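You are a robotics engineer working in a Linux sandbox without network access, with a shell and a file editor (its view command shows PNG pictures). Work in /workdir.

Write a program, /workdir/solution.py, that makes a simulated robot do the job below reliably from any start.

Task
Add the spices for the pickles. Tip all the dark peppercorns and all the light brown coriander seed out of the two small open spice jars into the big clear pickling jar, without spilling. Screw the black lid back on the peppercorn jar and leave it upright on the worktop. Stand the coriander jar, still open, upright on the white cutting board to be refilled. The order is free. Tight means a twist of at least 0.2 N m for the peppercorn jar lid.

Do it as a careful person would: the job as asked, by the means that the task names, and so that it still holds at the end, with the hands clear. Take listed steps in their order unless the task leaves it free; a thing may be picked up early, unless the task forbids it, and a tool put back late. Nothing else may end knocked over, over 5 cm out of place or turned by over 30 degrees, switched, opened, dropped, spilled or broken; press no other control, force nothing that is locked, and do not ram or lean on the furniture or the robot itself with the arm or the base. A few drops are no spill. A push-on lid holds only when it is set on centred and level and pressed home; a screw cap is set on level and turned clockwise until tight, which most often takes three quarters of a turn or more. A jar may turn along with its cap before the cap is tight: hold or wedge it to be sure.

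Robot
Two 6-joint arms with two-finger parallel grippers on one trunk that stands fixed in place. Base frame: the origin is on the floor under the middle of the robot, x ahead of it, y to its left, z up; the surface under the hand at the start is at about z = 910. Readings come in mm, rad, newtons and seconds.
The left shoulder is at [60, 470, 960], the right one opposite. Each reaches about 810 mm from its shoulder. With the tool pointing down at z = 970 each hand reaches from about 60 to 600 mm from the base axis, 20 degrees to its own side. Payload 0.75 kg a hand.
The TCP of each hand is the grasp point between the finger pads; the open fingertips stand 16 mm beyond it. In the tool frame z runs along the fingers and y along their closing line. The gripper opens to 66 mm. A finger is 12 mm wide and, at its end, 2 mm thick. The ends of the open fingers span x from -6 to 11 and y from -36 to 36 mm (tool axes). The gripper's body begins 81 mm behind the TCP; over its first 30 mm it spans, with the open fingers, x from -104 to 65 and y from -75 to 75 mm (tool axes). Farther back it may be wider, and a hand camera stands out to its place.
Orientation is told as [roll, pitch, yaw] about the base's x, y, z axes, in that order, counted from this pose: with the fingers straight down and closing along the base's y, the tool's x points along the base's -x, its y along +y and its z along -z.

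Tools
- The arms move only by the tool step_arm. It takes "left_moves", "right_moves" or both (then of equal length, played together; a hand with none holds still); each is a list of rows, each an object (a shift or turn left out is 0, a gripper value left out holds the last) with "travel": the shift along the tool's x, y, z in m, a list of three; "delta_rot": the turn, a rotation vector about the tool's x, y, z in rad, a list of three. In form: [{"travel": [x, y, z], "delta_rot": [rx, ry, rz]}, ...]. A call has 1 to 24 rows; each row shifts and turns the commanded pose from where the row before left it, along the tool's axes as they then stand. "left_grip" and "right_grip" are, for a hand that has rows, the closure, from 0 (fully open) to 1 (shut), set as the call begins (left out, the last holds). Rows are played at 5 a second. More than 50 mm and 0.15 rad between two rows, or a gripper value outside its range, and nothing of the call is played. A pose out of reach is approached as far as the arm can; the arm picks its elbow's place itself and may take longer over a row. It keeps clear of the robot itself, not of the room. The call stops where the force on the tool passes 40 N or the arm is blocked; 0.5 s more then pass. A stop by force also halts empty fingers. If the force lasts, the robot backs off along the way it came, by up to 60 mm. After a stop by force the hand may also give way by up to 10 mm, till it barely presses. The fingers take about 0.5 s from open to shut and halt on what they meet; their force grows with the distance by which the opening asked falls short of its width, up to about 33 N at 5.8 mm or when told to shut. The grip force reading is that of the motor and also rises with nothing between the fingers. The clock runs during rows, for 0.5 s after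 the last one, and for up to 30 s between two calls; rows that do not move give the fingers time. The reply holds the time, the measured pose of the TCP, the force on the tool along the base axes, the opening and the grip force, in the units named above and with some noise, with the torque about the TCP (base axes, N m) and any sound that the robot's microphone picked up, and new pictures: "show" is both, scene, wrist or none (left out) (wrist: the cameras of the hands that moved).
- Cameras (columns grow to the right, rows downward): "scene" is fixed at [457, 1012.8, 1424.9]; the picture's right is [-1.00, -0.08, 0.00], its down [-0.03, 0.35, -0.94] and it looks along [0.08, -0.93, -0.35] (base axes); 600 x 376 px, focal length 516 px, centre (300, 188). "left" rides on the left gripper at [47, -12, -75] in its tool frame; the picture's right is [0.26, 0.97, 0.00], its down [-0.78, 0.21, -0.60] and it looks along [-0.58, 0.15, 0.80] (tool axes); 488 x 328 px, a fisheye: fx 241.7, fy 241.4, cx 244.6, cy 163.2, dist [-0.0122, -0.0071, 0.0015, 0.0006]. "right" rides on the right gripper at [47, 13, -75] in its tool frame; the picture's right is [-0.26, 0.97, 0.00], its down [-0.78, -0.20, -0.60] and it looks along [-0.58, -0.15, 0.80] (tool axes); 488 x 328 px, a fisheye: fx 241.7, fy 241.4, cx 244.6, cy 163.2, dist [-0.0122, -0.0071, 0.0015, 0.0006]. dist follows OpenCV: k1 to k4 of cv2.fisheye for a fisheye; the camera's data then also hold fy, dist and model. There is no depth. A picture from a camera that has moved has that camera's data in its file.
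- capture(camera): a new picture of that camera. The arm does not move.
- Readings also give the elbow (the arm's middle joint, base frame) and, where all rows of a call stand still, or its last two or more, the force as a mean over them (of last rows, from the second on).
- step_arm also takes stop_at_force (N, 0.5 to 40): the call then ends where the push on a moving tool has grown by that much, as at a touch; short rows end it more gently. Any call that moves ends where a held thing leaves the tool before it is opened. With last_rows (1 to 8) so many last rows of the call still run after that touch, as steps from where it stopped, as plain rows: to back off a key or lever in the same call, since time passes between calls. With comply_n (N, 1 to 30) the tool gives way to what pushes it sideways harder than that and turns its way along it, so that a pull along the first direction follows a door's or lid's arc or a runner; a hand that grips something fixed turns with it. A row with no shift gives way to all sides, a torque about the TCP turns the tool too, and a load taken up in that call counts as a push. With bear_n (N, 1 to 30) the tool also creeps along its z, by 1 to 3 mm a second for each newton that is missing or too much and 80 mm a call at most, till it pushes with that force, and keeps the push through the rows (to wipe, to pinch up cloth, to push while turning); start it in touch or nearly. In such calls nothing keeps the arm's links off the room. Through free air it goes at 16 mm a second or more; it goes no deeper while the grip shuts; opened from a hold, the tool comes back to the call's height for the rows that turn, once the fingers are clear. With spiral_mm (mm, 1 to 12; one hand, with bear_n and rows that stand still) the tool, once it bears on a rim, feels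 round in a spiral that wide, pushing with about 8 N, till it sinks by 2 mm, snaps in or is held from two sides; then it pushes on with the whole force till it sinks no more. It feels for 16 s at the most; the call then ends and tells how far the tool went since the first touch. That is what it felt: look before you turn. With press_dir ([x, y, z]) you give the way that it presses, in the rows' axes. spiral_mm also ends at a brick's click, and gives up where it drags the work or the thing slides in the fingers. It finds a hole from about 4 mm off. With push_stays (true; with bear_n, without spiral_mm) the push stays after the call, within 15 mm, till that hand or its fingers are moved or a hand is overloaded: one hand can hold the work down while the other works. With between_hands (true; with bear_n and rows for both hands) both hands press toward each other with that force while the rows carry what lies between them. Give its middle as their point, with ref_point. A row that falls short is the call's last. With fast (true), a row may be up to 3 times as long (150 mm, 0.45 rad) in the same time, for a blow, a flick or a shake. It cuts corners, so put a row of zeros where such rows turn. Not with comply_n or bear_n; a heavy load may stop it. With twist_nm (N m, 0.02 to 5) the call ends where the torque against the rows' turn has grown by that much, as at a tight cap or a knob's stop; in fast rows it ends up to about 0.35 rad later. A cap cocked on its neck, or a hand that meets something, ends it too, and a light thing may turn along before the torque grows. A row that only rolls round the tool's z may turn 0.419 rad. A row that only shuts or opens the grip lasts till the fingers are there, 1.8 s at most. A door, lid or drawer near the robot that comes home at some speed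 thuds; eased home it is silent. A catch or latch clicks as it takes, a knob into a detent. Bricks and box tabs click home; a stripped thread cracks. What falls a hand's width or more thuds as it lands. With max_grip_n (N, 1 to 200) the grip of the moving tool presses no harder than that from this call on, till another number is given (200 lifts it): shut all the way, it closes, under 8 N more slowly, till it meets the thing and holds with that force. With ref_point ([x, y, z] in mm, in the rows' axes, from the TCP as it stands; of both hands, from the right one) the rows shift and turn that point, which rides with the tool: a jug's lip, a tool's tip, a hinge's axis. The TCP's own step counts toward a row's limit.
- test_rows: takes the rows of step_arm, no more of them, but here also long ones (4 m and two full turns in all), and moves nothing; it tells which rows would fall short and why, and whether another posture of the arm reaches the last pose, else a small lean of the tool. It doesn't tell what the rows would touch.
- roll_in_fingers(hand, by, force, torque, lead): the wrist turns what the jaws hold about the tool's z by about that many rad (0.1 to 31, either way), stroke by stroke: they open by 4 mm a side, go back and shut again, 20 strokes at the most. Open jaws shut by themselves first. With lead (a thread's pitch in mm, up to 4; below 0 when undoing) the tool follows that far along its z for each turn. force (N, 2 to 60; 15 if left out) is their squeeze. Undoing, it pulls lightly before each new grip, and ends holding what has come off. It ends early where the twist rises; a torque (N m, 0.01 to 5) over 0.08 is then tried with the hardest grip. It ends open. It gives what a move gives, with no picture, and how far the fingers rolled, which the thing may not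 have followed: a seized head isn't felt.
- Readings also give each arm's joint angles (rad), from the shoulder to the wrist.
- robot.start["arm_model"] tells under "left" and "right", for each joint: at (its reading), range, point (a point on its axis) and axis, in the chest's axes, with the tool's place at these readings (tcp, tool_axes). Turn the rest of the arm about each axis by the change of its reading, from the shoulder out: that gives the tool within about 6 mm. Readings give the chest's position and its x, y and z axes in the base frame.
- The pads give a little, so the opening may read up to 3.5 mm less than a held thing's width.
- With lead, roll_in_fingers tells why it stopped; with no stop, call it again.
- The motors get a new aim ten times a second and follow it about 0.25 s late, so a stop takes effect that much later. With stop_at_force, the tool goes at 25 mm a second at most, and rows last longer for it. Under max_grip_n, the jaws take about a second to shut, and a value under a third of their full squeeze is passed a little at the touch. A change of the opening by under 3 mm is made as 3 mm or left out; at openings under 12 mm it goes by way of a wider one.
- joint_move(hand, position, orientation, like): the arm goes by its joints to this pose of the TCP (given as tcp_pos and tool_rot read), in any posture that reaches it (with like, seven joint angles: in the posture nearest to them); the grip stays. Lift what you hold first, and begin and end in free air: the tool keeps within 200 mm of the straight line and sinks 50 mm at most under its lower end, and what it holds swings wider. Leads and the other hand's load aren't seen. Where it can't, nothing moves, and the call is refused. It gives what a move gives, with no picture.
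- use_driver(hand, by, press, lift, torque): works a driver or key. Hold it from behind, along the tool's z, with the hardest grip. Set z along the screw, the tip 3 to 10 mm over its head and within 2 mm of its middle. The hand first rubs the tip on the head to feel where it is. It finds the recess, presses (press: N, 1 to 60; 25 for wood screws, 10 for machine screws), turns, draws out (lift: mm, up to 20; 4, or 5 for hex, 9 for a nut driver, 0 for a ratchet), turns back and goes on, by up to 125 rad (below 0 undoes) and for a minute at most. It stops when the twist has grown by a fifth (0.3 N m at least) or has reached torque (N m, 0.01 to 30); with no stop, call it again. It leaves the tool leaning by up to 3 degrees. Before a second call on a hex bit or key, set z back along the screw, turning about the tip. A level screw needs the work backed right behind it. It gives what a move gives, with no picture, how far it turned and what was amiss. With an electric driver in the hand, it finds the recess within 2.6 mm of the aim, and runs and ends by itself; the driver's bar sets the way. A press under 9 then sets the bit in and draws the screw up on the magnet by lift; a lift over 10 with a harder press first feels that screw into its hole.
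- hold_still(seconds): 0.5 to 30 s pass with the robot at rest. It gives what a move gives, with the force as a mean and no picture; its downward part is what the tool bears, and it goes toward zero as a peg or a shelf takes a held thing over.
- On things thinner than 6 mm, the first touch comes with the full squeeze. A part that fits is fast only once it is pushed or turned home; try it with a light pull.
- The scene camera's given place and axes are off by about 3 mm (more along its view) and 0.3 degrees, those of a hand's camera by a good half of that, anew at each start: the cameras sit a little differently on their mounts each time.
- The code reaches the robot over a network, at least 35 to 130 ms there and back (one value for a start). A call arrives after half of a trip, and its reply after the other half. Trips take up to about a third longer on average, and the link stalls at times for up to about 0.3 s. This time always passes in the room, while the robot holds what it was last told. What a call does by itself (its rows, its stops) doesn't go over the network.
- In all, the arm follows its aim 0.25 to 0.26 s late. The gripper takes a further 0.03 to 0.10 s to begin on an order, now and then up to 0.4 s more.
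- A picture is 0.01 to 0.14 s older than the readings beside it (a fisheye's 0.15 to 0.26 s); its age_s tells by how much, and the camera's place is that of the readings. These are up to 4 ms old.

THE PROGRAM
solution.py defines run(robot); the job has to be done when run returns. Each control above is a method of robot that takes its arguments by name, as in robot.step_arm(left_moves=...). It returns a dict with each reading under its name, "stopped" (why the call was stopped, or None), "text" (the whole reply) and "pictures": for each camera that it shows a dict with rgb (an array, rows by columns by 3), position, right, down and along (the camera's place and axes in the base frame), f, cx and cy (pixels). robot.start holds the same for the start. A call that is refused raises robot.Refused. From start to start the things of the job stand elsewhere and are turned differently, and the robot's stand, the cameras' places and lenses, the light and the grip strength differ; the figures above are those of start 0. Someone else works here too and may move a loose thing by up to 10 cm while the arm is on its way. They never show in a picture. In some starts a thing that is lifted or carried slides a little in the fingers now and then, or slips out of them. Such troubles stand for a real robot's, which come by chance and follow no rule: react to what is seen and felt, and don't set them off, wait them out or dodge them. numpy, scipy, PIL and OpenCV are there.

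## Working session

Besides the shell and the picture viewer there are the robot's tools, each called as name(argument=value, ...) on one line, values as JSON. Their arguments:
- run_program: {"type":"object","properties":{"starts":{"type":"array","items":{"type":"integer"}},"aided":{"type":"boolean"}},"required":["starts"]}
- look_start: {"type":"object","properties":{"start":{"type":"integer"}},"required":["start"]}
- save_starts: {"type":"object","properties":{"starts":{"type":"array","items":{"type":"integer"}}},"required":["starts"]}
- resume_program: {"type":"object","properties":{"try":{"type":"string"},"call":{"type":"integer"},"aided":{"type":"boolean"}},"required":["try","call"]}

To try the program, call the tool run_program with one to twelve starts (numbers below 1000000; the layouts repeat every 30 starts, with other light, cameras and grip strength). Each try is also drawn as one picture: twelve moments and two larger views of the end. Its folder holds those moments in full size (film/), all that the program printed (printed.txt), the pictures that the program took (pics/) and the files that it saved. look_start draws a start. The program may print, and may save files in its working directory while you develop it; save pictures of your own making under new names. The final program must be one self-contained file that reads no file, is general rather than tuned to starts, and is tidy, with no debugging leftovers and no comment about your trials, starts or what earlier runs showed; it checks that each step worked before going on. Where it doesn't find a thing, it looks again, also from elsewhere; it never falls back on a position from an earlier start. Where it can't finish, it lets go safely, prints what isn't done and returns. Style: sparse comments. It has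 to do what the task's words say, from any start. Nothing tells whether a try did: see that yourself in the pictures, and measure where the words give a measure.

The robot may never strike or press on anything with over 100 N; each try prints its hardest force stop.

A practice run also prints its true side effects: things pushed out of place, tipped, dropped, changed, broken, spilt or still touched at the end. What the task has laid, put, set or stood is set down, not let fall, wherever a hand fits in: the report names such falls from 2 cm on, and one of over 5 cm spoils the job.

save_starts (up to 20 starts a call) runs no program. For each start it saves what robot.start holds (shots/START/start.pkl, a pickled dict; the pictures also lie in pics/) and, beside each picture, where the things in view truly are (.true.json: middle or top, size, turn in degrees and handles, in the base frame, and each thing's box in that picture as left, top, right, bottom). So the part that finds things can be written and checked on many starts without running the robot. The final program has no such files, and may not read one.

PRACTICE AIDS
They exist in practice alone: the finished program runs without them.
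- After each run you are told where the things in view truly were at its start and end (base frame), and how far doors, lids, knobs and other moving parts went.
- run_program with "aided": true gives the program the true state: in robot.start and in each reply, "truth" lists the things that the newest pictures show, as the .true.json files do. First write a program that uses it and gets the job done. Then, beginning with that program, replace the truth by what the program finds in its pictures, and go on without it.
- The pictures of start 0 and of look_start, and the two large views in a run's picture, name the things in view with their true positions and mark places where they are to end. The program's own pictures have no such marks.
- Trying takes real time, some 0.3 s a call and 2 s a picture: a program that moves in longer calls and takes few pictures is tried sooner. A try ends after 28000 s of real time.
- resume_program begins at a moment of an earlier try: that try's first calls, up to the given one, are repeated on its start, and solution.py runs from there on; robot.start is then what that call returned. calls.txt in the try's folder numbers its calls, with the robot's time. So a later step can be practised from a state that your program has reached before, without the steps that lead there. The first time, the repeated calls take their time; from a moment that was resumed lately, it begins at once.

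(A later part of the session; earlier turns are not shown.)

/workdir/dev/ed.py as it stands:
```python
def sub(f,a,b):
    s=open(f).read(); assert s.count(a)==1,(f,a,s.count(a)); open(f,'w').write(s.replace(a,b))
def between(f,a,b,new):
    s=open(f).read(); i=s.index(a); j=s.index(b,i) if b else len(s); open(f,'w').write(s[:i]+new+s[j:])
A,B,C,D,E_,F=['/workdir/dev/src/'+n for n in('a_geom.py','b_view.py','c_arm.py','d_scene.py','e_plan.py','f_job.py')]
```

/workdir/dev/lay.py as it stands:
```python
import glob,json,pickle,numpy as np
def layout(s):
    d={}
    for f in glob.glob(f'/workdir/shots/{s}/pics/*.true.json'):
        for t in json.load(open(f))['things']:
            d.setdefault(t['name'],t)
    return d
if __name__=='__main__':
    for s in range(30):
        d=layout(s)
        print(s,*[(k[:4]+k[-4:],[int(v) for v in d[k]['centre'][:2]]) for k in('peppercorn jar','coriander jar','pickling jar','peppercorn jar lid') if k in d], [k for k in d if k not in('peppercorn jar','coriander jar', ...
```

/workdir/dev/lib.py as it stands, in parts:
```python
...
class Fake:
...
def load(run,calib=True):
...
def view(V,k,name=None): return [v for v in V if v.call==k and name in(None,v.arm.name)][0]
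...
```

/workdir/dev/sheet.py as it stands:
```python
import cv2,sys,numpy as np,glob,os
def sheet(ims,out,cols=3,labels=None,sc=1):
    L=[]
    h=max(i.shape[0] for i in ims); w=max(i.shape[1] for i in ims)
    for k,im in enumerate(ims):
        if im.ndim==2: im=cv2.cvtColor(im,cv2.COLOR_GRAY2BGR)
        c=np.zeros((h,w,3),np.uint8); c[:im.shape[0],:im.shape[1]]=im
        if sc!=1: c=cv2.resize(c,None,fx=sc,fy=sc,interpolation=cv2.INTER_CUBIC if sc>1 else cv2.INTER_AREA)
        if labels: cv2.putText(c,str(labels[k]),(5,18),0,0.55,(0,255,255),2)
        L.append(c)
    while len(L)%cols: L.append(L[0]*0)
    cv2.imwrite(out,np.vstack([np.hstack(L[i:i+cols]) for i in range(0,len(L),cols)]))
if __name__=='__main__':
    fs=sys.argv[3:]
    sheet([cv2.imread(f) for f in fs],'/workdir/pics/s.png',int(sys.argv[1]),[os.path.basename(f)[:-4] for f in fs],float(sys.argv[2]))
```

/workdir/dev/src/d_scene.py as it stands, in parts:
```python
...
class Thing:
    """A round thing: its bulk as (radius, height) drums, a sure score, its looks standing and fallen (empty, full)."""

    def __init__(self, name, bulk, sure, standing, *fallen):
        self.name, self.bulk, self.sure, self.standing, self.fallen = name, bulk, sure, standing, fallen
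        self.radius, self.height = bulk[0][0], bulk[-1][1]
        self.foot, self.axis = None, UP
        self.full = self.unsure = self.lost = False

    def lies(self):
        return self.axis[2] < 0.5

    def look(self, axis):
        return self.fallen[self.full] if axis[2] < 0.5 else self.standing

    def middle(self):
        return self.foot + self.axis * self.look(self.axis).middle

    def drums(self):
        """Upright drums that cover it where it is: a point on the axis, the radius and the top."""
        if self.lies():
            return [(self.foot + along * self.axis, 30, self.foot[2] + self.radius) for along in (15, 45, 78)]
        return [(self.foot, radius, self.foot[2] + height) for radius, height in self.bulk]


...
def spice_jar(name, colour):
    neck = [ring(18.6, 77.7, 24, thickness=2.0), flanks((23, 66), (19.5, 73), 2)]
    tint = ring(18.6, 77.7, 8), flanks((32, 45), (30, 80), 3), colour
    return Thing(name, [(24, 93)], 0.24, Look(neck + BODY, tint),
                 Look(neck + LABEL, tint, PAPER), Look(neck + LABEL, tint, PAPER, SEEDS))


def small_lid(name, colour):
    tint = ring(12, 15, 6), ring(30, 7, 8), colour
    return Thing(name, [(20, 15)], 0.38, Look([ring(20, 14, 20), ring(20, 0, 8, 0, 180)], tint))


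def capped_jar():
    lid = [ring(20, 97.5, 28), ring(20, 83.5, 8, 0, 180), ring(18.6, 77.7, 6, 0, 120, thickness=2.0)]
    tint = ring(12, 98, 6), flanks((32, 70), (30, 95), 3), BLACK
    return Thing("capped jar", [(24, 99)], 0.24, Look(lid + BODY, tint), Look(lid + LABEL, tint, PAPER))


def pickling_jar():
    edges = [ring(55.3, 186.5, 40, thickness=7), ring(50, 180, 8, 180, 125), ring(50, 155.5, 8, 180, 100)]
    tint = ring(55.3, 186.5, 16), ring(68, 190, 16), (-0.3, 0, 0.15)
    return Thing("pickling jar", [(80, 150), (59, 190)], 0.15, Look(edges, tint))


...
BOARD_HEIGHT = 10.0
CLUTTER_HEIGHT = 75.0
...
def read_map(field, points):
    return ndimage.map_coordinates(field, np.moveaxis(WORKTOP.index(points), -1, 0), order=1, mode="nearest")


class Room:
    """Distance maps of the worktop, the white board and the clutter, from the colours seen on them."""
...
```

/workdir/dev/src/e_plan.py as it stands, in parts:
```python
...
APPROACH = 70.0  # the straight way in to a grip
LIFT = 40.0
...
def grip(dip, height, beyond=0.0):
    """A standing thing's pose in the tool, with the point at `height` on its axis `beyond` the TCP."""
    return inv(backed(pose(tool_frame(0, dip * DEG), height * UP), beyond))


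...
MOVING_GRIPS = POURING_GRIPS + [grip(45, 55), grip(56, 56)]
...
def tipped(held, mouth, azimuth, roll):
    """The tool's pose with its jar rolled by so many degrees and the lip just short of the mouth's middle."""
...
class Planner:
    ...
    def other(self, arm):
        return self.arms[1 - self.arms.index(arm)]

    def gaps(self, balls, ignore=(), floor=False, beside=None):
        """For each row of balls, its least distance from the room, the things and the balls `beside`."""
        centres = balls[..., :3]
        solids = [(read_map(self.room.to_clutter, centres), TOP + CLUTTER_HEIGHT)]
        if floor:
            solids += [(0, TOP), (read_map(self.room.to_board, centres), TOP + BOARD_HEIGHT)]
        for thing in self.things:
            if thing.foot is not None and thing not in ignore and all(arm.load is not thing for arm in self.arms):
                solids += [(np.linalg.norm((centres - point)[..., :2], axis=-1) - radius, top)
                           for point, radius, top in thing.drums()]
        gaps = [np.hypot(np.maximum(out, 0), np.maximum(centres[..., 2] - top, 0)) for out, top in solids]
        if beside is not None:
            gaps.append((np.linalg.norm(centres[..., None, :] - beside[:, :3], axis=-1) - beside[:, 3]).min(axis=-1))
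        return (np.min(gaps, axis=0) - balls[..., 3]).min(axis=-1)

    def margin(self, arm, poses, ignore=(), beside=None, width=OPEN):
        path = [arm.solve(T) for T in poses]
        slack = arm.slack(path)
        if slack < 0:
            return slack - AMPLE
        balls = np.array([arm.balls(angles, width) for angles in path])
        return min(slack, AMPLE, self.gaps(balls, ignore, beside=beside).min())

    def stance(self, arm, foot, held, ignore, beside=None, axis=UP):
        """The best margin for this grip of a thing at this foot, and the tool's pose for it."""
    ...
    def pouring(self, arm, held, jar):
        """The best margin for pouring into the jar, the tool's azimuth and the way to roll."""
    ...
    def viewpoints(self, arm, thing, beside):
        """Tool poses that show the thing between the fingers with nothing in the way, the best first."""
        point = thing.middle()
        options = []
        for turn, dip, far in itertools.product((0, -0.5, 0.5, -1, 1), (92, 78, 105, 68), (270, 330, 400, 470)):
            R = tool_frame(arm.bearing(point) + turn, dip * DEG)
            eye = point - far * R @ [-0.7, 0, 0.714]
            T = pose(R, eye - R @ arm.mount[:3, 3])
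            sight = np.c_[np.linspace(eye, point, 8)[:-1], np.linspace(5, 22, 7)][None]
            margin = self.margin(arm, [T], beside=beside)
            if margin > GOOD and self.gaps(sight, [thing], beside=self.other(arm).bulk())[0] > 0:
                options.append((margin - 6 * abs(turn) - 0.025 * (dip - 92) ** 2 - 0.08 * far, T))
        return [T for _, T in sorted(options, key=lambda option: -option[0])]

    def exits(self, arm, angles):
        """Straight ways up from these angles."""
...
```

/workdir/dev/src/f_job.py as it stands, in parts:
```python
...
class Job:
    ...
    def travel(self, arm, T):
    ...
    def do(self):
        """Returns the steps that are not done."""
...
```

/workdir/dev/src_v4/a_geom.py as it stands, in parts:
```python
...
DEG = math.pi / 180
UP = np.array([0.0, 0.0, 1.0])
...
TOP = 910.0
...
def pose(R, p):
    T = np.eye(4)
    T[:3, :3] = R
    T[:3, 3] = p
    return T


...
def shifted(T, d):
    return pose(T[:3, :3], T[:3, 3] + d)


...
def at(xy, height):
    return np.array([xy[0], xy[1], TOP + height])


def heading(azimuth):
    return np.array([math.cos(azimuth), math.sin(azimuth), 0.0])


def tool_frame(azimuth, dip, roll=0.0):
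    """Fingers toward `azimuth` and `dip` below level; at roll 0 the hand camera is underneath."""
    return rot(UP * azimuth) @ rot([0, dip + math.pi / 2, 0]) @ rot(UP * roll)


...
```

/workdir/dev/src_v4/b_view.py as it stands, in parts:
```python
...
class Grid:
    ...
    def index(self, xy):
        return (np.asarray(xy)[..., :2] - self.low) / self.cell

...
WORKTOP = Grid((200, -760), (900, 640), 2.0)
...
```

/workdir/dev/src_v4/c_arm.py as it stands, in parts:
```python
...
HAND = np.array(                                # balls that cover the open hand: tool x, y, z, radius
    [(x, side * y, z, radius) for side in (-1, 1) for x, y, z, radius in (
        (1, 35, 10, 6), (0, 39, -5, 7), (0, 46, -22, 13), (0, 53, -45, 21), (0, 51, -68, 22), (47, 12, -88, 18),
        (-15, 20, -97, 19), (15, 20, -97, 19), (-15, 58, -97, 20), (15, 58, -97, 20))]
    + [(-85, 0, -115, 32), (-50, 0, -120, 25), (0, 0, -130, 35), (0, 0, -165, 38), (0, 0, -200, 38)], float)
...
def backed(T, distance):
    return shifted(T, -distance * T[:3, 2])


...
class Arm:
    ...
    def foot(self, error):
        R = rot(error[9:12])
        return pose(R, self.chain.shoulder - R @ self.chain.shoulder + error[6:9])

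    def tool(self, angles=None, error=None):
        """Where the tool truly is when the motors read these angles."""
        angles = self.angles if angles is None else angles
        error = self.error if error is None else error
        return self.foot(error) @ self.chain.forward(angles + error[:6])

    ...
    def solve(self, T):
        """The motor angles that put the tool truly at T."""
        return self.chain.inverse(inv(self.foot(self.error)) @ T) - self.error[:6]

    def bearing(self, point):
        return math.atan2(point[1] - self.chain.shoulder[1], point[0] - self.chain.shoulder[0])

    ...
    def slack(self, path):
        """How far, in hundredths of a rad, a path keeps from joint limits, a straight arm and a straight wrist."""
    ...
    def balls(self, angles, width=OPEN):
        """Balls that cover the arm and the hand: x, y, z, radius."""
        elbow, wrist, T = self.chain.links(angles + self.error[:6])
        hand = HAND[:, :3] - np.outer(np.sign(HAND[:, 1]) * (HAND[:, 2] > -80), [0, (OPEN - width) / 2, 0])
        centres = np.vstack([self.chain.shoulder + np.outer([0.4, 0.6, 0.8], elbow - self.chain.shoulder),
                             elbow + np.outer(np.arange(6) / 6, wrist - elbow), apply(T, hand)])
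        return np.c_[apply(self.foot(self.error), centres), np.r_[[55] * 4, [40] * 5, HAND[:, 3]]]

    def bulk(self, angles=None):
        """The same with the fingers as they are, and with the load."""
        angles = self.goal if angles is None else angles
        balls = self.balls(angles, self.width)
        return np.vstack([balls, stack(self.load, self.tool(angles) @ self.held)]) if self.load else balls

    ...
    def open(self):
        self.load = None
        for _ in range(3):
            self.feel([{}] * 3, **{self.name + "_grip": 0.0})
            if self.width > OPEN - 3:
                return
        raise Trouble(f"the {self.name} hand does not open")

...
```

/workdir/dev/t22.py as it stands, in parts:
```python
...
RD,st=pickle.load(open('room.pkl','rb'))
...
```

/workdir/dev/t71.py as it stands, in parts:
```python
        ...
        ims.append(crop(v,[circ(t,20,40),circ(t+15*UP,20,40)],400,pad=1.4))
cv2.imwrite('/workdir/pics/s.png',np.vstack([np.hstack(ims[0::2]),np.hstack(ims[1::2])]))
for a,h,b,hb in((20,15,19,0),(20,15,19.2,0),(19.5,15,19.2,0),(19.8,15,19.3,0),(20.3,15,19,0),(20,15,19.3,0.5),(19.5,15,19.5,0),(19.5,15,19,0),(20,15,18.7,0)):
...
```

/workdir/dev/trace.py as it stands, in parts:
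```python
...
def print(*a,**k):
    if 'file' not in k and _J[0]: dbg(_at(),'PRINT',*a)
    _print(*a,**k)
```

View /workdir/runs/028_start143/film.png

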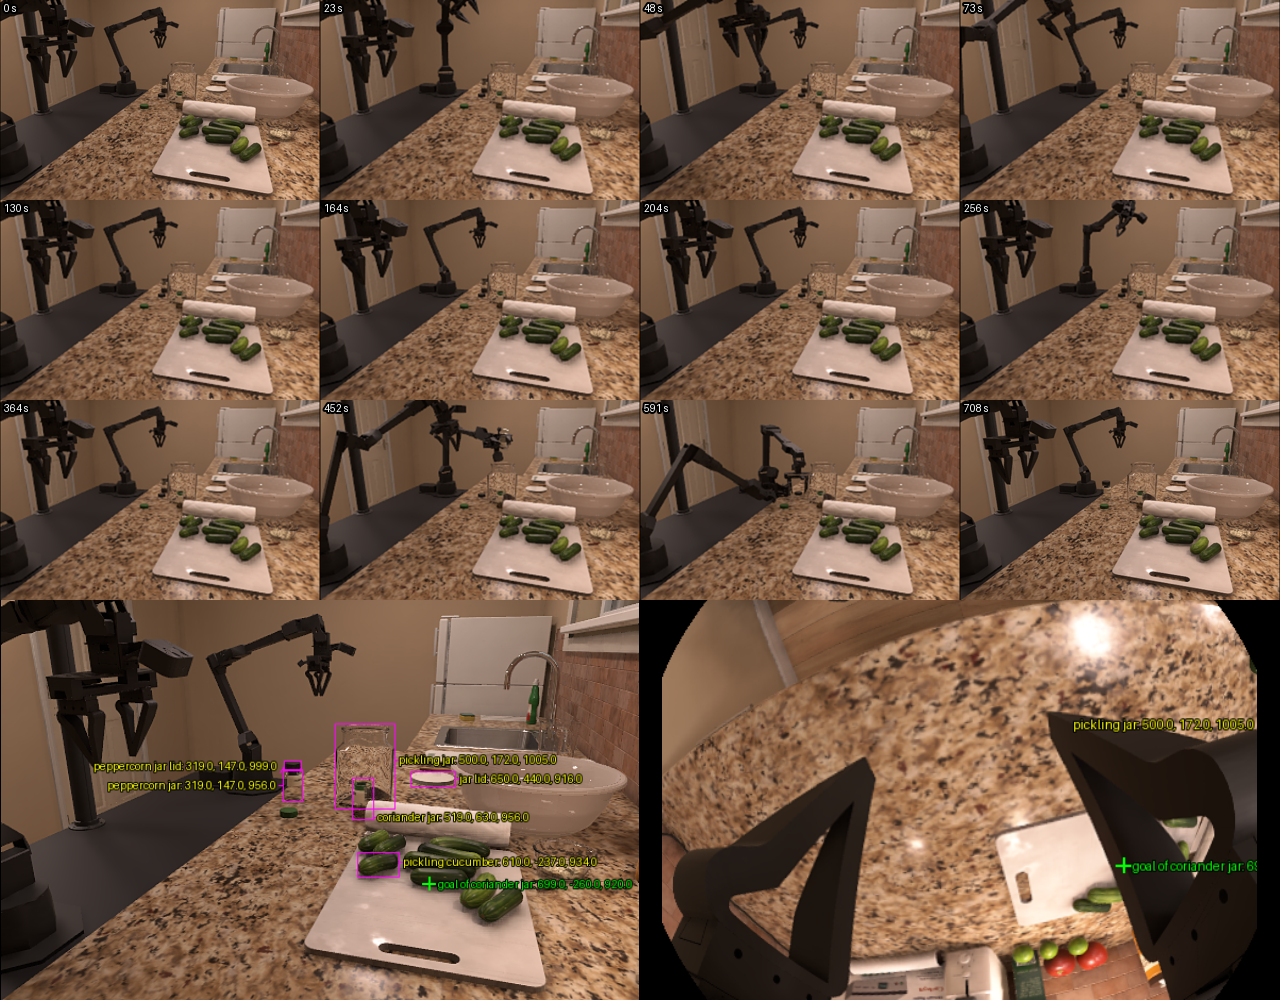

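```bash
cd /workdir/dev; export OMP_NUM_THREADS=1; cat t22.py | head -70; cat > t73.py <<'EOF'
exec(open('lib.py').read())
L,arms,V=load('028_start143')
job=Job(Fake(L[0][2])); job.arms[:]=arms; job.plan.room=Room(V[:18],L[0][1]['specks'])
for th,f in zip(job.things,([508.7,164],[388.7,214.1],[360.4,14.5],[525.7,57.5],[387.3,291.6])): th.foot=at(f,0); th.lost=False
pickle.dump((job.plan.room,[(a.error,a.window) for a in arms],{k:v for k,v in L[0][2].items() if k!='truth'}),open('r143.pkl','wb'))
room=job.plan.room
im=np.dstack([np.clip(room.to_clutter*4,0,255)]*3).astype(np.uint8)
for th in job.things[:5]:
    c=WORKTOP.index(th.foot); cv2.circle(im,(int(c[1]),int(c[0])),int(th.radius/2),(0,0,255),1)
v=view(V,46); v2=view(V,49); v3=view(V,56)
g=lambda v:(255*(v.rgb/255.)**.7).astype(np.uint8)[...,::-1]
m=cv2.resize(im[::-1,::-1][50:350,150:550],(488,328))
cv2.imwrite('/workdir/pics/s.png',np.vstack([np.hstack([m,g(v)]),np.hstack([g(v2),g(v3)])]))
jar=job.coriander
for arm in arms:
  for held in MOVING_GRIPS+[grip(70,60)]:
    m,T=job.plan.stance(arm,jar.foot,held,[jar]); P=[backed(T,APPROACH),T,shifted(T,LIFT*UP)]
    path=[arm.solve(p) for p in P]; B=np.array([arm.balls(a) for a in path]); G=job.plan.gaps(B.reshape(-1,1,4),[jar]).reshape(3,-1)
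    i=np.unravel_index(np.argmin(G),G.shape)
    print(arm.name,'dip %.0f'%(math.asin(-T[2,2])/DEG),'az %.0f'%(math.atan2(T[1,2],T[0,2])/DEG),'m %.1f'%m,'slack %.0f'%arm.slack(path),'worst',i[0],HAND[i[1]-9] if i[1]>8 else i[1],B[i])
EOF
python3 t73.py
```

```text
# offline planner test with an ideal robot
exec(open('lib.py').read())
import traceback
from lay import layout
if not os.path.exists('room.pkl'):
    L,arms0,V=load('015_start3'); R0=Room(V,L[0][1]['specks']); pickle.dump((R0.__dict__,L[0][2]),open('room.pkl','wb'))
RD,st=pickle.load(open('room.pkl','rb'))
class V0: pass
def look(s): return V0
def feel(s,rows,**o):
    s.nrows+=len(rows)+2.5; s.angles=s.goal; s.read=s.aim
    if s.name+'_grip' in o: s.width=66 if o[s.name+'_grip']==0 else 42.5
    s.tw=getattr(s,'tw',0)+(len(rows)<3 and s.width<50 and not s.load)
    s.reply={s.name+'_ft_torque':[0,0,0.6*(s.tw>45)],'stopped':None}
    return False
Arm.look=look; Arm.feel=feel; Arm.nrows=0; Arm.holds=lambda s:s.width<50
def sight(s,*a): return True
Job.sight=sight; Job.refit=lambda s,*a:None; Job.glance=lambda s,a,t:t.foot
pinpoint=lambda v,f,*a:(f,1); seeds_seen=lambda *a:0
Job.clear_hands=lambda s:sys.exc_info()[2] and (_ for _ in ()).throw(KeyError(' < '.join(f.name for f in traceback.extract_tb(sys.exc_info()[2])[::-1])))
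rng=np.random.default_rng(int(os.environ.get('SEED',0)))
def make(s):
    d=layout(s); J=Job(Fake(st)); g=lambda n:at(d[n]['centre'],0)
    for a in J.arms: a.note=lambda r:None
    lid=g('peppercorn jar lid') if 'peppercorn jar lid' in d else g('coriander jar lid')+[25,200,0]
    R=Room.__new__(Room)
    for k,v in RD.items(): setattr(R,k,ndimage.shift(v,(lid[:2]-[380,120])/2,order=0,mode='nearest'))
    J.plan.room=R
    J.big.foot,J.pepper.foot,J.coriander.foot,J.lid.foot,J.things[2].foot=g('pickling jar'),g('peppercorn jar'),g('coriander jar'),lid,lid-[25,200,0]
    for t in J.things: t.lost=False
    return J
if __name__=='__main__':
  for s in [int(a) for a in sys.argv[1:]]:
    J=make(s); out=[]
    def take(arm,th,grips,f=J.take):
        m,h,T=J.plan.best_grip(arm,th.foot,grips,[th],J.plan.other(arm).bulk()); out.append('%s:%s%.0f/m%.0f'%(arm.name[0],th.name[:3],math.degrees(math.atan2(-h[2,2],-h[0,2])),m)); f(arm,th,grips)
    def put(arm,foot,f=J.put):
        out.append('->(%d,%d)'%tuple(foot[:2])); th=arm.load; f(arm,foot); th.foot=th.foot+np.r_[rng.normal(0,3,2),0]
    def screw(a,b,h,f=J.screw): out.append('%s-stroke%d'%(a.name[0],len(h))); f(a,b,h)
    J.take,J.put,J.screw=take,put,screw; t0=time.time()
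    try: J.do()
    except (KeyError,Trouble) as e: out.append('!!'+str(e))
    print(s,'cpu%.0f t%.0f'%(time.time()-t0,sum(a.nrows for a in J.arms)/5),*out,flush=True)
left dip 20 az 18 m -20.8 slack 37 worst 1 [  0.  53. -45.  21.] [468.8   94.38 977.39  21.  ]
left dip 27 az 10 m -21.0 slack 48 worst 1 [  0.  53. -45.  21.] [476.64 102.33 982.43  21.  ]
left dip 34 az 10 m -21.0 slack 48 worst 1 [  0.  53. -45.  21.] [479.39 102.84 987.16  21.  ]
left dip 45 az 14 m -21.0 slack 39 worst 1 [  0.  53. -45.  21.] [481.65 100.87 996.82  21.  ]
left dip 56 az -38 m -22.0 slack 64 worst 0 [  0.  51. -68.  22.] [ 495.58  144.96 1080.41   22.  ]
left dip 70 az -42 m -22.0 slack 6 worst 0 [  0.  51. -68.  22.] [ 524.19  126.97 1099.68   22.  ]
right dip 20 az 41 m -6.2 slack 7 worst 2 [ 0. 39. -5.  7.] [ 496.78   84.08 1003.71    7.  ]
right dip 27 az 45 m -6.0 slack 0 worst 1 [ 1. 35. 10.  6.] [507.17  88.37 956.57   6.  ]
right dip 34 az 49 m -6.0 slack 19 worst 1 [ 1. 35. 10.  6.] [504.58  86.46 955.58   6.  ]
right dip 45 az 45 m -6.0 slack 30 worst 1 [ 1. 35. 10.  6.] [505.68  86.91 957.22   6.  ]
right dip 56 az 49 m -40.0 slack -10 worst 1 [  0. -46. -22.  13.] [544.67   9.46 981.01  13.  ]
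right dip 70 az 49 m -40.0 slack -10 worst 1 2 [ 214.37 -296.12 1032.44   55.  ]
```

View /workdir/pics/s.png

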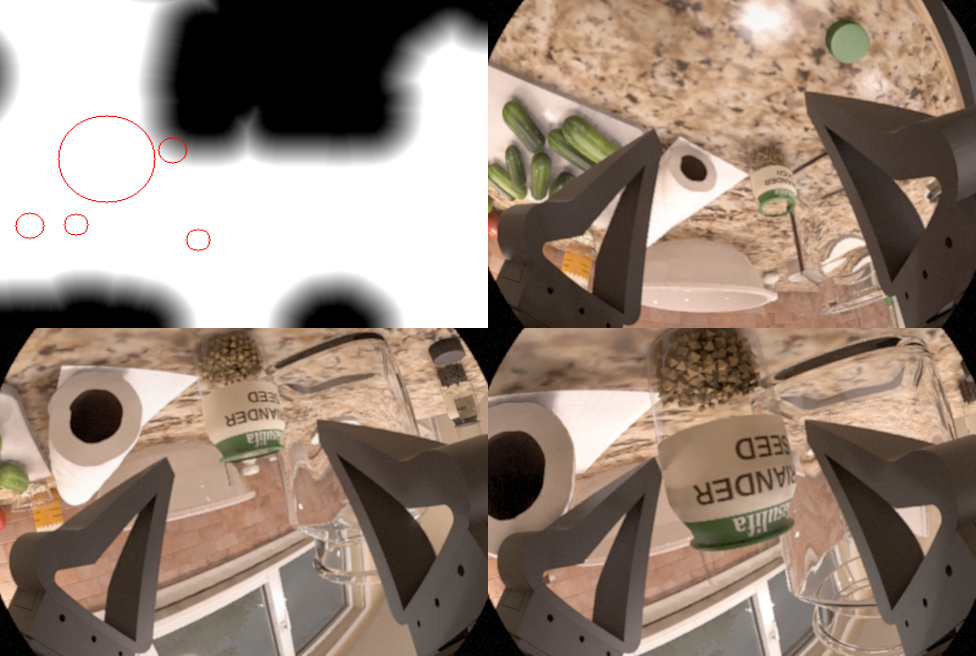

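```bash
cd /workdir/dev; export OMP_NUM_THREADS=1; cat lay.py; cat > t74.py <<'EOF'
from lay import layout
import numpy as np
np.set_printoptions(precision=0,suppress=True,linewidth=200)
print(layout(23)['pickling jar'])
for s in range(30):
    d=layout(s); g=lambda n:np.array(d[n]['centre'][:2])
    lid=g('peppercorn jar lid') if 'peppercorn jar lid' in d else g('coriander jar lid')+[25,200]
    B,P,C=g('pickling jar'),g('peppercorn jar'),g('coriander jar'); n=np.linalg.norm
    print(s,lid,'B',B-lid,'P',P-lid,'C',C-lid,'BP %d BC %d PL %d BL %d CG %d'%(n(B-P),n(B-C),n(P-lid),n(B-lid),n(C-lid+[25,200])))
EOF
python3 t74.py
```

```text
import glob,json,pickle,numpy as np
def layout(s):
    d={}
    for f in glob.glob(f'/workdir/shots/{s}/pics/*.true.json'):
        for t in json.load(open(f))['things']:
            d.setdefault(t['name'],t)
    return d
if __name__=='__main__':
    for s in range(30):
        d=layout(s)
        print(s,*[(k[:4]+k[-4:],[int(v) for v in d[k]['centre'][:2]]) for k in('peppercorn jar','coriander jar','pickling jar','peppercorn jar lid') if k in d], [k for k in d if k not in('peppercorn jar','coriander jar','pickling jar','peppercorn jar lid','top drawer','jar lid','pickling cucumber')])
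{'name': 'pickling jar', 'centre': [500.0, 172.0, 1005.0], 'size': [125.0, 125.0, 190.0], 'yaw': 78.0, 'tilt': 0, 'foot_top_z': [910.0, 1100.0], 'box': [275, 112, 324, 189]}
0 [380. 170.] B [114. -75.] P [112. 101.] C [  18. -345.] BP 176 BC 286 PL 150 BL 136 CG 151
1 [330. 120.] B [  78. -105.] P [108. 149.] C [  44. -273.] BP 255 BC 171 PL 184 BL 130 CG 100
2 [380. 170.] B [124. -94.] P [ 48. 145.] C [ -14. -302.] BP 250 BC 249 PL 152 BL 155 CG 102
3 [380. 120.] B [  92. -106.] P [ 30. 107.] C [  85. -330.] BP 221 BC 224 PL 111 BL 140 CG 170
4 [430. 170.] B [  86. -157.] P [60. 12.] C [   7. -374.] BP 170 BC 230 PL 61 BL 179 CG 176
5 [430. 220.] B [  89. -158.] P [70.  6.] C [  57. -393.] BP 165 BC 237 PL 70 BL 181 CG 209
6 [430.  20.] B [120. -84.] P [ 15. 120.] C [ 110. -288.] BP 229 BC 204 PL 120 BL 146 CG 161
7 [380. 170.] B [  88. -137.] P [84. 57.] C [  61. -291.] BP 194 BC 156 PL 101 BL 162 CG 125
8 [330. 220.] B [  90. -166.] P [105.  -2.] C [  47. -315.] BP 164 BC 155 PL 105 BL 188 CG 135
9 [330. 170.] B [  79. -130.] P [100.  59.] C [  97. -329.] BP 190 BC 199 PL 116 BL 152 CG 177
10 [430. 120.] B [128. -64.] P [117. 181.] C [  22. -330.] BP 245 BC 286 PL 215 BL 143 CG 138
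11 [330. 120.] B [  87. -136.] P [69. 45.] C [  72. -356.] BP 181 BC 220 PL 82 BL 161 CG 183
12 [380. 170.] B [109. -94.] P [ 22. 143.] C [  57. -331.] BP 252 BC 242 PL 144 BL 143 CG 154
13 [330. 120.] B [ 124. -103.] P [135.  59.] C [  20. -319.] BP 162 BC 239 PL 147 BL 161 CG 127
14 [380. 170.] B [109. -52.] P [ 7. 69.] C [  96. -340.] BP 158 BC 288 PL 69 BL 120 CG 185
15 [330. 120.] B [ 118. -130.] P [ 61. 107.] C [  57. -259.] BP 243 BC 142 PL 123 BL 175 CG 101
16 [380. 220.] B [  83. -133.] P [ 46. 104.] C [  11. -329.] BP 239 BC 208 PL 113 BL 156 CG 133
17 [380. 170.] B [  80. -170.] P [ 5. 62.] C [  27. -376.] BP 243 BC 212 PL 62 BL 187 CG 183
18 [430. 120.] B [100. -82.] P [102. 130.] C [  -1. -333.] BP 212 BC 270 PL 165 BL 129 CG 135
19 [380. 220.] B [  86. -118.] P [ 52. 138.] C [  -8. -307.] BP 258 BC 211 PL 147 BL 146 CG 108
20 [330. 120.] B [  87. -171.] P [126.  30.] C [ 124. -418.] BP 204 BC 249 PL 129 BL 191 CG 264
21 [330. 120.] B [  80. -141.] P [126. 178.] C [ -32. -389.] BP 322 BC 272 PL 218 BL 162 CG 189
22 [330. 120.] B [ 98. -71.] P [ -4. 115.] C [  47. -269.] BP 212 BC 204 PL 115 BL 121 CG 99
23 [380. 220.] B [120. -48.] P [-3. 77.] C [ 137. -162.] BP 175 BC 115 PL 77 BL 129 CG 166
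24 [330. 120.] B [ 129. -102.] P [66. 94.] C [  56. -244.] BP 205 BC 159 PL 114 BL 164 CG 92
25 [380. 120.] B [125. -80.] P [ 54. 168.] C [  35. -348.] BP 257 BC 282 PL 176 BL 148 CG 159
26 [330.  20.] B [121. -28.] P [-14. 106.] C [  48. -330.] BP 190 BC 310 PL 106 BL 124 CG 149
27 [430. 120.] B [  79. -170.] P [ 52. 148.] C [ 129. -322.] BP 319 BC 160 PL 156 BL 187 CG 196
28 [380. 220.] B [ 122. -101.] P [34. 79.] C [ 108. -255.] BP 200 BC 154 PL 86 BL 158 CG 143
29 [330. 120.] B [ 134. -122.] P [ 63. 138.] C [  66. -349.] BP 269 BC 236 PL 151 BL 181 CG 174
```

```bash
cd /workdir/dev; export OMP_NUM_THREADS=1; cat > e2.py <<'EOF'
from ed import *
between(E_,'        centres = balls[..., :3]\n        solids','    def margin(self','''        centres, radii = balls[..., :3], balls[..., 3]

        def gap(out, top, weight=1.0):
            up = centres[..., 2] - top
            free = np.hypot(np.maximum(out, 0), np.maximum(up, 0)) + np.minimum(np.maximum(out, up), 0) - radii
            return np.maximum(free, weight * free)

        gaps = [gap(read_map(self.room.to_clutter, centres), TOP + CLUTTER_HEIGHT)]
        if floor:
            gaps += [gap(0, TOP), gap(read_map(self.room.to_board, centres), TOP + BOARD_HEIGHT)]
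        for thing in self.things:
            if thing.foot is not None and thing not in ignore and all(arm.load is not thing for arm in self.arms):
                gaps += [gap(np.linalg.norm((centres - point)[..., :2], axis=-1) - radius, top, weight)
                         for point, radius, top, weight in thing.drums()]
        if beside is not None:
            apart = np.linalg.norm(centres[..., None, :] - beside[:, :3], axis=-1) - beside[:, 3]
            gaps.append(apart.min(axis=-1) - radii)
        return np.min(gaps, axis=0).min(axis=-1)

''')
sub(D,'''    """A round thing: its bulk as (radius, height) drums, a sure score, its looks standing and fallen (empty, full)."""''',
'''    """A thing, with a sure score for it and its looks when standing and when fallen (empty, full).

    Its bulk is a list of drums: radius, height, and how much an overlap with that drum counts.
    """''')
sub(D,'''        """Upright drums that cover it where it is: a point on the axis, the radius and the top."""
        if self.lies():
            return [(self.foot + along * self.axis, 30, self.foot[2] + self.radius) for along in (15, 45, 78)]
        return [(self.foot, radius, self.foot[2] + height) for radius, height in self.bulk]''',
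'''        """Upright drums that cover it where it is: a point on the axis, the radius, the top and the weight."""
        if self.lies():
            return [(self.foot + along * self.axis, 30, self.foot[2] + self.radius, 1) for along in (15, 45, 78)]
        return [(self.foot, radius, self.foot[2] + height, weight) for radius, height, weight in self.bulk]''')
sub(D,'[(24, 93)]','[(24, 93, 1)]'); sub(D,'[(20, 15)]','[(20, 15, 1)]'); sub(D,'[(24, 99)]','[(24, 99, 1)]')
sub(D,'''    return Thing("pickling jar", [(80, 150), (59, 190)], 0.15''','''    bulk = [(80, 150, 0.25), (59, 190, 1)]  # its body is square: only the corners reach the outer drum
    return Thing("pickling jar", bulk, 0.15''')
EOF
python3 e2.py; python3 t73.py; python3 t22.py 23 28 15 8
```

```text
left dip 20 az 10 m -9.1 slack 47 worst 1 [  0.  53. -45.  21.] [474.49 101.94 977.39  21.  ]
left dip 27 az 14 m -9.4 slack 43 worst 1 0 [ 114.69  385.93 1027.76   55.  ]
left dip 34 az 14 m -8.5 slack 44 worst 1 0 [ 116.38  387.33 1028.12   55.  ]
left dip 45 az 14 m -11.3 slack 39 worst 1 [  0.  53. -45.  21.] [481.65 100.87 996.82  21.  ]
left dip 56 az 10 m -18.5 slack 17 worst 1 [  0.  53. -45.  21.] [ 491.33  105.05 1003.31   21.  ]
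left dip 70 az -54 m -32.4 slack -2 worst 2 [ 47.  12. -88.  18.] [ 491.21  124.36 1076.62   18.  ]
right dip 20 az 41 m -3.0 slack 7 worst 2 [ 1. 35. 10.  6.] [509.83  89.98 997.64   6.  ]
right dip 27 az 45 m -2.6 slack 0 worst 2 [ 1. 35. 10.  6.] [507.17  88.37 996.57   6.  ]
right dip 34 az 45 m -2.5 slack 21 worst 1 [ 1. 35. 10.  6.] [506.66  87.87 955.58   6.  ]
right dip 45 az 41 m -2.6 slack 27 worst 2 [ 1. 35. 10.  6.] [507.78  88.23 997.22   6.  ]
right dip 56 az 49 m -40.0 slack -10 worst 1 [  0. -46. -22.  13.] [544.67   9.46 981.01  13.  ]
right dip 70 az 49 m -40.0 slack -10 worst 1 2 [ 214.37 -296.12 1032.44   55.  ]
23 cpu3 t359 r:cor20/m-1 ->(312,-56) l:cor20/m22 ->(312,-56) r:cor20/m30 ->(640,-368) l:pep20/m30 ->(312,104) l:bla118/m30 ->(344,216) r:pep5/m30 l:bla90/m21 l-stroke19
28 cpu3 t301 l:cor20/m22 ->(312,-56) r:cor20/m30 ->(640,-368) l:pep20/m30 ->(312,104) r:pep5/m15 l:bla90/m17 l-stroke19
15 cpu1 t272 r:cor20/m30 ->(600,-464) l:pep20/m30 ->(264,72) r:pep5/m19 l:bla90/m20 l-stroke19
8 cpu2 t265 r:cor20/m30 ->(592,-368) l:pep20/m30 ->(264,152) r:pep5/m16 l:bla90/m29 l-stroke19
```

```bash
cd /workdir/dev; export OMP_NUM_THREADS=1; cat > t75.py <<'EOF'
# random layouts, ideal robot
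src=open('t22.py').read(); head,main=src.split("if __name__=='__main__':")
exec(head)
def make(s):
    g=np.random.default_rng(s); J=Job(Fake(st)); U=g.uniform; n=np.linalg.norm
    for a in J.arms: a.note=lambda r:None
    lid=at((g.choice([330,380,430]),g.choice([20,120,120,170,170,220])),0)
    R=Room.__new__(Room)
    for k,v in RD.items(): setattr(R,k,ndimage.shift(v,(lid[:2]-[380,120])/2,order=0,mode='nearest'))
    J.plan.room=R; G=lid-[25,200,0]
    while True:
        B=lid+[U(75,140),U(-175,-25),0]; P=lid+[U(-20,140),U(-10,190),0]; C=lid+[U(-35,140),U(-420,-230),0]; Ld=lid.copy()
        if g.random()<.7: X=[P,C,Ld][g.integers(3)]; X+=U(50,100)*heading(U(0,6.3))
        S=np.array([P,C,Ld])
        if min(n(S-B,axis=1))>118 and min(n(S-G,axis=1))>58 and min(n(P-Ld),n(P-C),n(C-Ld))>58 and read_map(R.to_clutter,S).min()>38 and read_map(R.to_edge,S).min()>30: break
    J.big.foot,J.pepper.foot,J.coriander.foot,J.lid.foot,J.things[2].foot=B,P,C,Ld,G
    for t in J.things: t.lost=False
    print('[L%d,%d B%d,%d P%d,%d C%d,%d G%d,%d]'%tuple(np.array([Ld,B,P,C,G])[:,:2].ravel()),end=' ')
    return J
exec('if __name__=="__main__":'+main)
EOF
(timeout 570 python3 t75.py $(seq 0 129) > r0.txt 2>&1 &  timeout 570 python3 t75.py $(seq 200 329) > r1.txt 2>&1; wait); wc -l r0.txt r1.txt; grep -h -B0 -A1 -E "Trouble|!!" r0.txt r1.txt | cut -c1-220 | head -50
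```

```text
   92 r0.txt
   93 r1.txt
  185 total
[L346,188 B568,185 P416,382 C554,-197 G405,20] Trouble: the right hand cannot get a view of the pickling jar
249 cpu0 t49 r:cor20/m30 ->(360,-56) l:cor20/m25 !!'inspect < pour < empty < <lambda> < attempt'
[L358,35 B471,-33 P457,220 C437,-290 G355,-80] 250 cpu3 t287 r:cor20/m30 ->(632,-472) l:pep20/m30 ->(328,152) l:bla118/m27 ->(440,136) r:pep5/m30 l:bla90/m26 l-stroke19
```

```bash
cd /workdir/dev; export OMP_NUM_THREADS=1; cat r0.txt r1.txt | grep -E "/m(-[0-9]+|[0-8]) " | cut -c1-250 | head -20; cat r0.txt r1.txt | grep -oE "[lr]-stroke[0-9]+" | sort | uniq -c; cat r0.txt r1.txt | grep -oE "cpu[0-9]+" | sort | uniq -c | sort -k1 -n | head -20 | tr '\n' ' '
cat > t76.py <<'EOF'
src=open('t75.py').read(); exec(src.split("exec('if __name__")[0])
J=make(249); print(); f=J.inspect
def inspect(arm,th,keep=()):
    if th is J.big:
        o=J.plan.other(arm)
        print('all',len(J.plan.viewpoints(arm,th,np.vstack([o.bulk(),*keep]))),'no keep',len(J.plan.viewpoints(arm,th,o.bulk())))
        m,az,way=J.plan.pouring(o,o.held,th); J.travel(o,backed(tipped(o.held,th.foot,az,0),100))
        print('after',len(J.plan.viewpoints(arm,th,np.vstack([o.bulk(),*keep]))),az/DEG,way)
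    f(arm,th,keep)
J.inspect=inspect; print(J.do())
EOF
python3 t76.py
```

```text
[L407,101 B538,-90 P503,157 C562,-346 G405,-180] 3 cpu4 t309 r:cor20/m25 ->(696,-568) l:pep20/m30 ->(376,-8) r:pep20/m13 ->(376,184) l:bla90/m8 ->(504,152) r:pep5/m30 l:bla90/m30 l-stroke19
[L406,105 B551,-105 P559,30 C511,-244 G405,-180] 53 cpu4 t325 r:cor20/m30 ->(696,-568) l:pep20/m30 ->(376,-8) r:pep20/m17 ->(376,184) l:bla90/m6 ->(504,152) r:pep5/m30 l:bla90/m22 l-stroke19
[L430,220 B505,79 P428,353 C531,-143 G405,20] 72 cpu6 t312 r:cor20/m30 ->(696,-368) l:pep20/m30 ->(376,328) l:bla90/m18 ->(440,248) l:pep20/m30 ->(376,184) r:pep5/m0 l:bla90/m23 l-stroke14
[L281,181 B427,47 P372,183 C327,-106 G305,-30] 77 cpu3 t276 r:cor20/m30 ->(600,-416) l:pep20/m30 ->(360,216) l:bla90/m18 ->(296,312) r:pep5/m6 l:bla90/m20 l-stroke19
[L330,220 B465,131 P344,341 C295,-95 G305,20] 79 cpu2 t310 l:cor20/m30 ->(280,-56) r:cor20/m30 ->(592,-368) l:pep20/m30 ->(280,104) r:pep5/m8 l:bla90/m20 l-stroke19
[L430,20 B538,-143 P550,262 C431,-341 G405,-180] 85 cpu3 t318 r:cor20/m30 ->(696,-568) l:pep20/m30 ->(376,-40) r:pep20/m12 ->(376,120) l:bla104/m8 ->(472,136) r:pep5/m30 l:bla90/m26 l-stroke19
[L430,170 B522,46 P471,351 C503,-85 G405,-30] 86 cpu6 t316 r:cor20/m30 ->(704,-416) l:pep20/m30 ->(376,296) l:bla104/m26 ->(440,200) l:pep20/m30 ->(376,152) r:pep5/m4 l:bla90/m17 l-stroke19
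[L274,246 B441,68 P310,366 C339,-182 G305,20] 201 cpu2 t266 r:cor20/m30 ->(592,-368) l:pep20/m30 ->(264,120) r:pep5/m8 l:bla90/m30 l-stroke19
[L350,207 B557,87 P445,162 C430,-238 G405,-30] 204 cpu2 t334 r:cor20/m30 ->(360,40) l:cor20/m7 ->(360,40) r:cor27/m19 ->(704,-416) l:pep20/m24 ->(360,56) r:pep5/m10 l:bla90/m30 l-stroke19
[L430,220 B522,67 P505,392 C403,-152 G405,20] 208 cpu23 t270 r:cor20/m30 ->(696,-368) l:pep20/m30 ->(376,152) r:pep5/m4 l:bla90/m19 l-stroke14
[L430,120 B512,-3 P545,298 C403,-240 G405,-80] 209 cpu3 t291 r:cor20/m30 ->(680,-472) l:pep20/m30 ->(376,216) l:bla90/m7 ->(472,168) r:pep5/m16 l:bla90/m26 l-stroke19
[L353,50 B548,-136 P440,67 C479,-283 G405,-180] 239 cpu3 t283 r:cor20/m30 ->(696,-568) r:pep27/m21 ->(376,136) l:bla70/m-8 ->(472,152) r:pep5/m30 l:bla90/m27 l-stroke19
[L430,20 B561,-92 P358,208 C449,-329 G405,-180] 242 cpu5 t287 r:cor20/m30 ->(696,-568) r:pep20/m30 ->(376,120) l:bla104/m8 ->(488,136) r:pep5/m30 l:bla90/m26 l-stroke19
[L430,120 B550,-6 P375,213 C436,-216 G405,-80] 243 cpu1 t264 r:cor20/m30 ->(680,-472) l:pep20/m30 ->(376,56) r:pep5/m7 l:bla90/m20 l-stroke19
[L430,20 B534,-104 P514,59 C402,-399 G405,-180] 244 cpu4 t291 r:cor20/m30 ->(696,-568) r:pep27/m17 ->(376,120) l:bla104/m4 ->(472,120) r:pep5/m30 l:bla90/m28 l-stroke19
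[L430,120 B513,-29 P635,172 C550,-287 G405,-80] 246 cpu2 t265 r:cor20/m30 ->(680,-472) l:pep20/m30 ->(376,184) r:pep5/m6 l:bla90/m14 l-stroke19
[L295,276 B456,49 P316,387 C434,-115 G305,20] 275 cpu1 t262 r:cor20/m30 ->(592,-368) l:pep20/m30 ->(280,104) r:pep5/m8 l:bla90/m30 l-stroke19
[L380,170 B458,40 P496,188 C400,-165 G355,-30] 276 cpu32 t275 r:cor20/m30 ->(656,-416) l:pep20/m30 ->(328,264) l:bla90/m10 ->(424,216) r:pep5/m2 l:bla90/m22 l-stroke19
[L380,220 B461,89 P392,388 C507,-126 G355,20] 289 cpu30 t264 r:cor20/m30 ->(640,-368) l:pep20/m30 ->(312,168) r:pep5/m8 l:bla90/m12 l-stroke13
      3 l-stroke11
      3 l-stroke13
      2 l-stroke14
      1 l-stroke17
    174 l-stroke19
      1 cpu0       1 cpu29       1 cpu38       1 cpu39       1 cpu41       1 cpu47       2 cpu23       2 cpu30       2 cpu32       2 cpu34       2 cpu36       3 cpu5       3 cpu6       4 cpu28       4 cpu33      16 cpu4      28 cpu3      50 cpu1      60 cpu2 [L346,188 B568,185 P416,382 C554,-197 G405,20] 
all 0 no keep 0
after 0 -52.12733642635571 -1
Trouble: the right hand cannot get a view of the pickling jarTraceback (most recent call last):
  File "/workdir/dev/t76.py", line 10, in <module>
    J.inspect=inspect; print(J.do())
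                             ~~~~^^
  File "/workdir/dev/src/f_job.py", line 597, in do
    while steps and self.attempt(*steps[0][1:]):
                    ~~~~~~~~~~~~^^^^^^^^^^^^^^^
  File "/workdir/dev/src/f_job.py", line 586, in attempt
    self.clear_hands()
    ~~~~~~~~~~~~~~~~^^
  File "<string>", line 20, in <lambda>
  File "<string>", line 20, in <genexpr>
KeyError: 'inspect < inspect < pour < empty < <lambda> < attempt'
```

```bash
cd /workdir/dev; export OMP_NUM_THREADS=1; cat > t76.py <<'EOF'
src=open('t75.py').read(); exec(src.split("exec('if __name__")[0])
J=make(249); print(); f=J.inspect; self=J.plan
def inspect(arm,thing,keep=()):
    if thing is J.big:
        o=J.plan.other(arm); point=thing.middle(); beside=np.vstack([o.bulk(),*keep])
        for turn in(0,-.5,.5):
          for dip in(92,78,68,58):
            r=[]
            for far in(330,400,470,540):
                R = tool_frame(arm.bearing(point) + turn, dip * DEG)
                eye = point - far * R @ [-0.7, 0, 0.714]
                T = pose(R, eye - R @ arm.mount[:3, 3])
                sight = np.c_[np.linspace(eye, point, 8)[:-1], np.linspace(5, 22, 7)][None]
                r.append('s%.0f m%.0f/%.0f g%.0f'%(arm.slack([arm.solve(T)]),self.margin(arm,[T],beside=o.bulk()),self.margin(arm,[T],beside=beside),self.gaps(sight,[thing],beside=o.bulk())[0]))
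            print(turn,dip,*r,sep=' | ')
        sys.exit()
    f(arm,thing,keep)
J.inspect=inspect; print(J.do())
EOF
python3 t76.py
```

```text
[L346,188 B568,185 P416,382 C554,-197 G405,20] 
0 | 92 | s-10 m-40/-40 g169 | s-14 m-44/-44 g173 | s-22 m-52/-52 g178 | s-31 m-61/-61 g182
0 | 78 | s-10 m-40/-40 g138 | s-10 m-40/-40 g135 | s-10 m-40/-40 g132 | s-11 m-41/-41 g134
0 | 68 | s-10 m-40/-40 g99 | s-10 m-40/-40 g96 | s15 m15/15 g96 | s32 m30/30 g92
0 | 58 | s36 m30/30 g70 | s79 m30/30 g67 | s95 m30/30 g65 | s91 m30/30 g60
-0.5 | 92 | s-10 m-40/-40 g180 | s-11 m-41/-41 g183 | s-18 m-48/-48 g183 | s-25 m-55/-55 g180
-0.5 | 78 | s-10 m-40/-40 g128 | s-10 m-40/-40 g125 | s-10 m-40/-40 g123 | s-10 m-40/-40 g124
-0.5 | 68 | s-10 m-40/-40 g84 | s-10 m-40/-40 g81 | s-10 m-40/-40 g82 | s-10 m-40/-40 g76
-0.5 | 58 | s-10 m-40/-40 g45 | s-10 m-40/-40 g45 | s37 m24/24 g40 | s48 m30/30 g37
0.5 | 92 | s-10 m-40/-40 g161 | s-10 m-40/-40 g163 | s-17 m-47/-47 g166 | s-24 m-54/-54 g170
0.5 | 78 | s-10 m-40/-40 g150 | s-10 m-40/-40 g151 | s-10 m-40/-40 g152 | s-10 m-40/-40 g153
0.5 | 68 | s-10 m-40/-40 g143 | s-10 m-40/-40 g142 | s-10 m-40/-40 g141 | s-10 m-40/-40 g141
0.5 | 58 | s-10 m-40/-40 g130 | s-10 m-40/-40 g130 | s0 m0/0 g131 | s34 m30/30 g129
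```

```bash
cd /workdir/dev; export OMP_NUM_THREADS=1; python3 - <<'EOF'
from ed import *
sub(E_,'''        for turn, dip, far in itertools.product((0, -0.5, 0.5, -1, 1), (92, 78, 105, 68), (270, 330, 400, 470)):''',
'''        for turn, dip, far in itertools.product((0, -0.5, 0.5, -1, 1), (92, 78, 105, 68), (270, 330, 400, 470, 540)):''')
EOF
python3 t75.py 249; (timeout 560 python3 t75.py $(seq 400 529) > r0.txt 2>&1 &  timeout 560 python3 t75.py $(seq 600 729) > r1.txt 2>&1; wait); wc -l r0.txt r1.txt; grep -h -B0 -A1 -E "Trouble" r0.txt r1.txt | cut -c1-220 | head -30
```

```text
[L346,188 B568,185 P416,382 C554,-197 G405,20] 249 cpu2 t332 r:cor20/m30 ->(360,-56) l:cor20/m25 ->(360,-56) r:cor20/m30 ->(696,-368) l:pep20/m30 ->(360,104) r:pep5/m8 l:bla90/m19 l-stroke19
  111 r0.txt
  101 r1.txt
  212 total
[L430,120 B549,74 P537,247 C477,-59 G405,-80] Trouble: the right hand cannot get a view of the pickling jar
665 cpu0 t14 l:cor27/m22 !!'inspect < pour < empty < <lambda> < attempt'
--
[L378,-19 B455,-121 P317,208 C437,-352 G305,-180] Trouble: the right arm has no clear way
689 cpu6 t160 r:cor20/m30 ->(592,-568) l:pep20/m30 ->(264,-104) r:bla104/m6 ->(344,-248) !!'travel < put < put < put_where < bring < arrange < cap < attempt'
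```

```bash
cd /workdir/dev; export OMP_NUM_THREADS=1; sed -i 's/make(249)/make(665)/; s/for dip in(92,78,68,58)/for dip in(92,78,68)/; s/for turn in(0,-.5,.5)/for turn in(0,-.5,.5,-1,1)/' t76.py; python3 t76.py; cat > t77.py <<'EOF'
src=open('t75.py').read(); exec(src.split("exec('if __name__")[0])
J=make(689); print(); f=J.travel; self=J.plan
def travel(arm,T):
    try: f(arm,T)
    except Trouble:
        o=self.other(arm)
        print(arm.name,arm.tool()[:3,3],'->',T[:3,3],arm.goal/DEG,arm.solve(T)/DEG,o.tool()[:3,3],[(t.name,t.foot) for t in J.things])
        for a in arm.goal,arm.solve(T):
            print(self.gaps(arm.bulk(a)[None],floor=True,beside=o.bulk()),[len(e) for e in self.exits(arm,a)])
        sys.exit()
J.travel=travel; J.do()
EOF
python3 t77.py
```

```text
[L430,120 B549,74 P537,247 C477,-59 G405,-80] 
0 | 92 | s-13 m-43/-43 g60 | s-23 m-53/-53 g62 | s-32 m-62/-62 g58 | s-41 m-71/-71 g57
0 | 78 | s-10 m-40/-40 g26 | s-10 m-40/-40 g21 | s-13 m-43/-43 g28 | s-24 m-54/-54 g21
0 | 68 | s46 m19/19 g-4 | s55 m30/30 g-6 | s49 m30/30 g-3 | s39 m30/30 g-2
-0.5 | 92 | s-11 m-41/-41 g72 | s-19 m-49/-49 g72 | s-27 m-57/-57 g69 | s-34 m-64/-64 g69
-0.5 | 78 | s-10 m-40/-40 g46 | s-10 m-40/-40 g45 | s-11 m-41/-41 g45 | s-19 m-49/-49 g41
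-0.5 | 68 | s-10 m-40/-40 g33 | s-10 m-40/-40 g29 | s11 m11/11 g33 | s-3 m-33/-33 g27
0.5 | 92 | s-10 m-40/-40 g85 | s-18 m-48/-48 g82 | s-25 m-55/-55 g82 | s-32 m-62/-62 g84
0.5 | 78 | s-10 m-40/-40 g66 | s-10 m-40/-40 g67 | s-10 m-40/-40 g64 | s-18 m-48/-48 g63
0.5 | 68 | s-10 m-40/-40 g58 | s-10 m-40/-40 g59 | s-10 m-40/-40 g56 | s-10 m-40/-40 g54
-1 | 92 | s-10 m-40/-40 g100 | s-10 m-40/-40 g100 | s-15 m-45/-45 g100 | s-20 m-50/-50 g100
-1 | 78 | s-10 m-40/-40 g88 | s-10 m-40/-40 g89 | s-10 m-40/-40 g87 | s-11 m-41/-41 g86
-1 | 68 | s-10 m-40/-40 g60 | s-10 m-40/-40 g57 | s-10 m-40/-40 g57 | s-10 m-40/-40 g54
1 | 92 | s-10 m-40/-40 g114 | s-10 m-40/-40 g113 | s-13 m-43/-43 g112 | s-18 m-48/-48 g111
1 | 78 | s-10 m-40/-40 g111 | s-10 m-40/-40 g111 | s-10 m-40/-40 g110 | s-10 m-40/-40 g109
1 | 68 | s-10 m-40/-40 g106 | s-10 m-40/-40 g105 | s-10 m-40/-40 g104 | s-10 m-40/-40 g104
[L378,-19 B455,-121 P317,208 C437,-352 G305,-180] 
right [374.11 -16.44 969.15] -> [ 346.86 -252.58  969.15] [ 65.06  55.15  32.81 -27.98  93.83 -87.15] [22.28 15.96 95.26 28.51 75.79 71.4 ] [ 300.5  469.8 1158.4] [('pickling jar', array([ 455.95, -121.82,  910.  ])), ('black lid', array([378.82, -19.08, 910.  ])), ('green lid', array([ 305., -180.,  910.])), ('coriander jar', array([ 592., -568.,  920.])), ('peppercorn jar', array([ 264., -104.,  910.])), ('capped jar', None)]
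[19.] [1, 3, 4, 3, 7, 10]
[19.] [1, 3, 4, 3, 6, 7, 5, 8, 10, 7]
```

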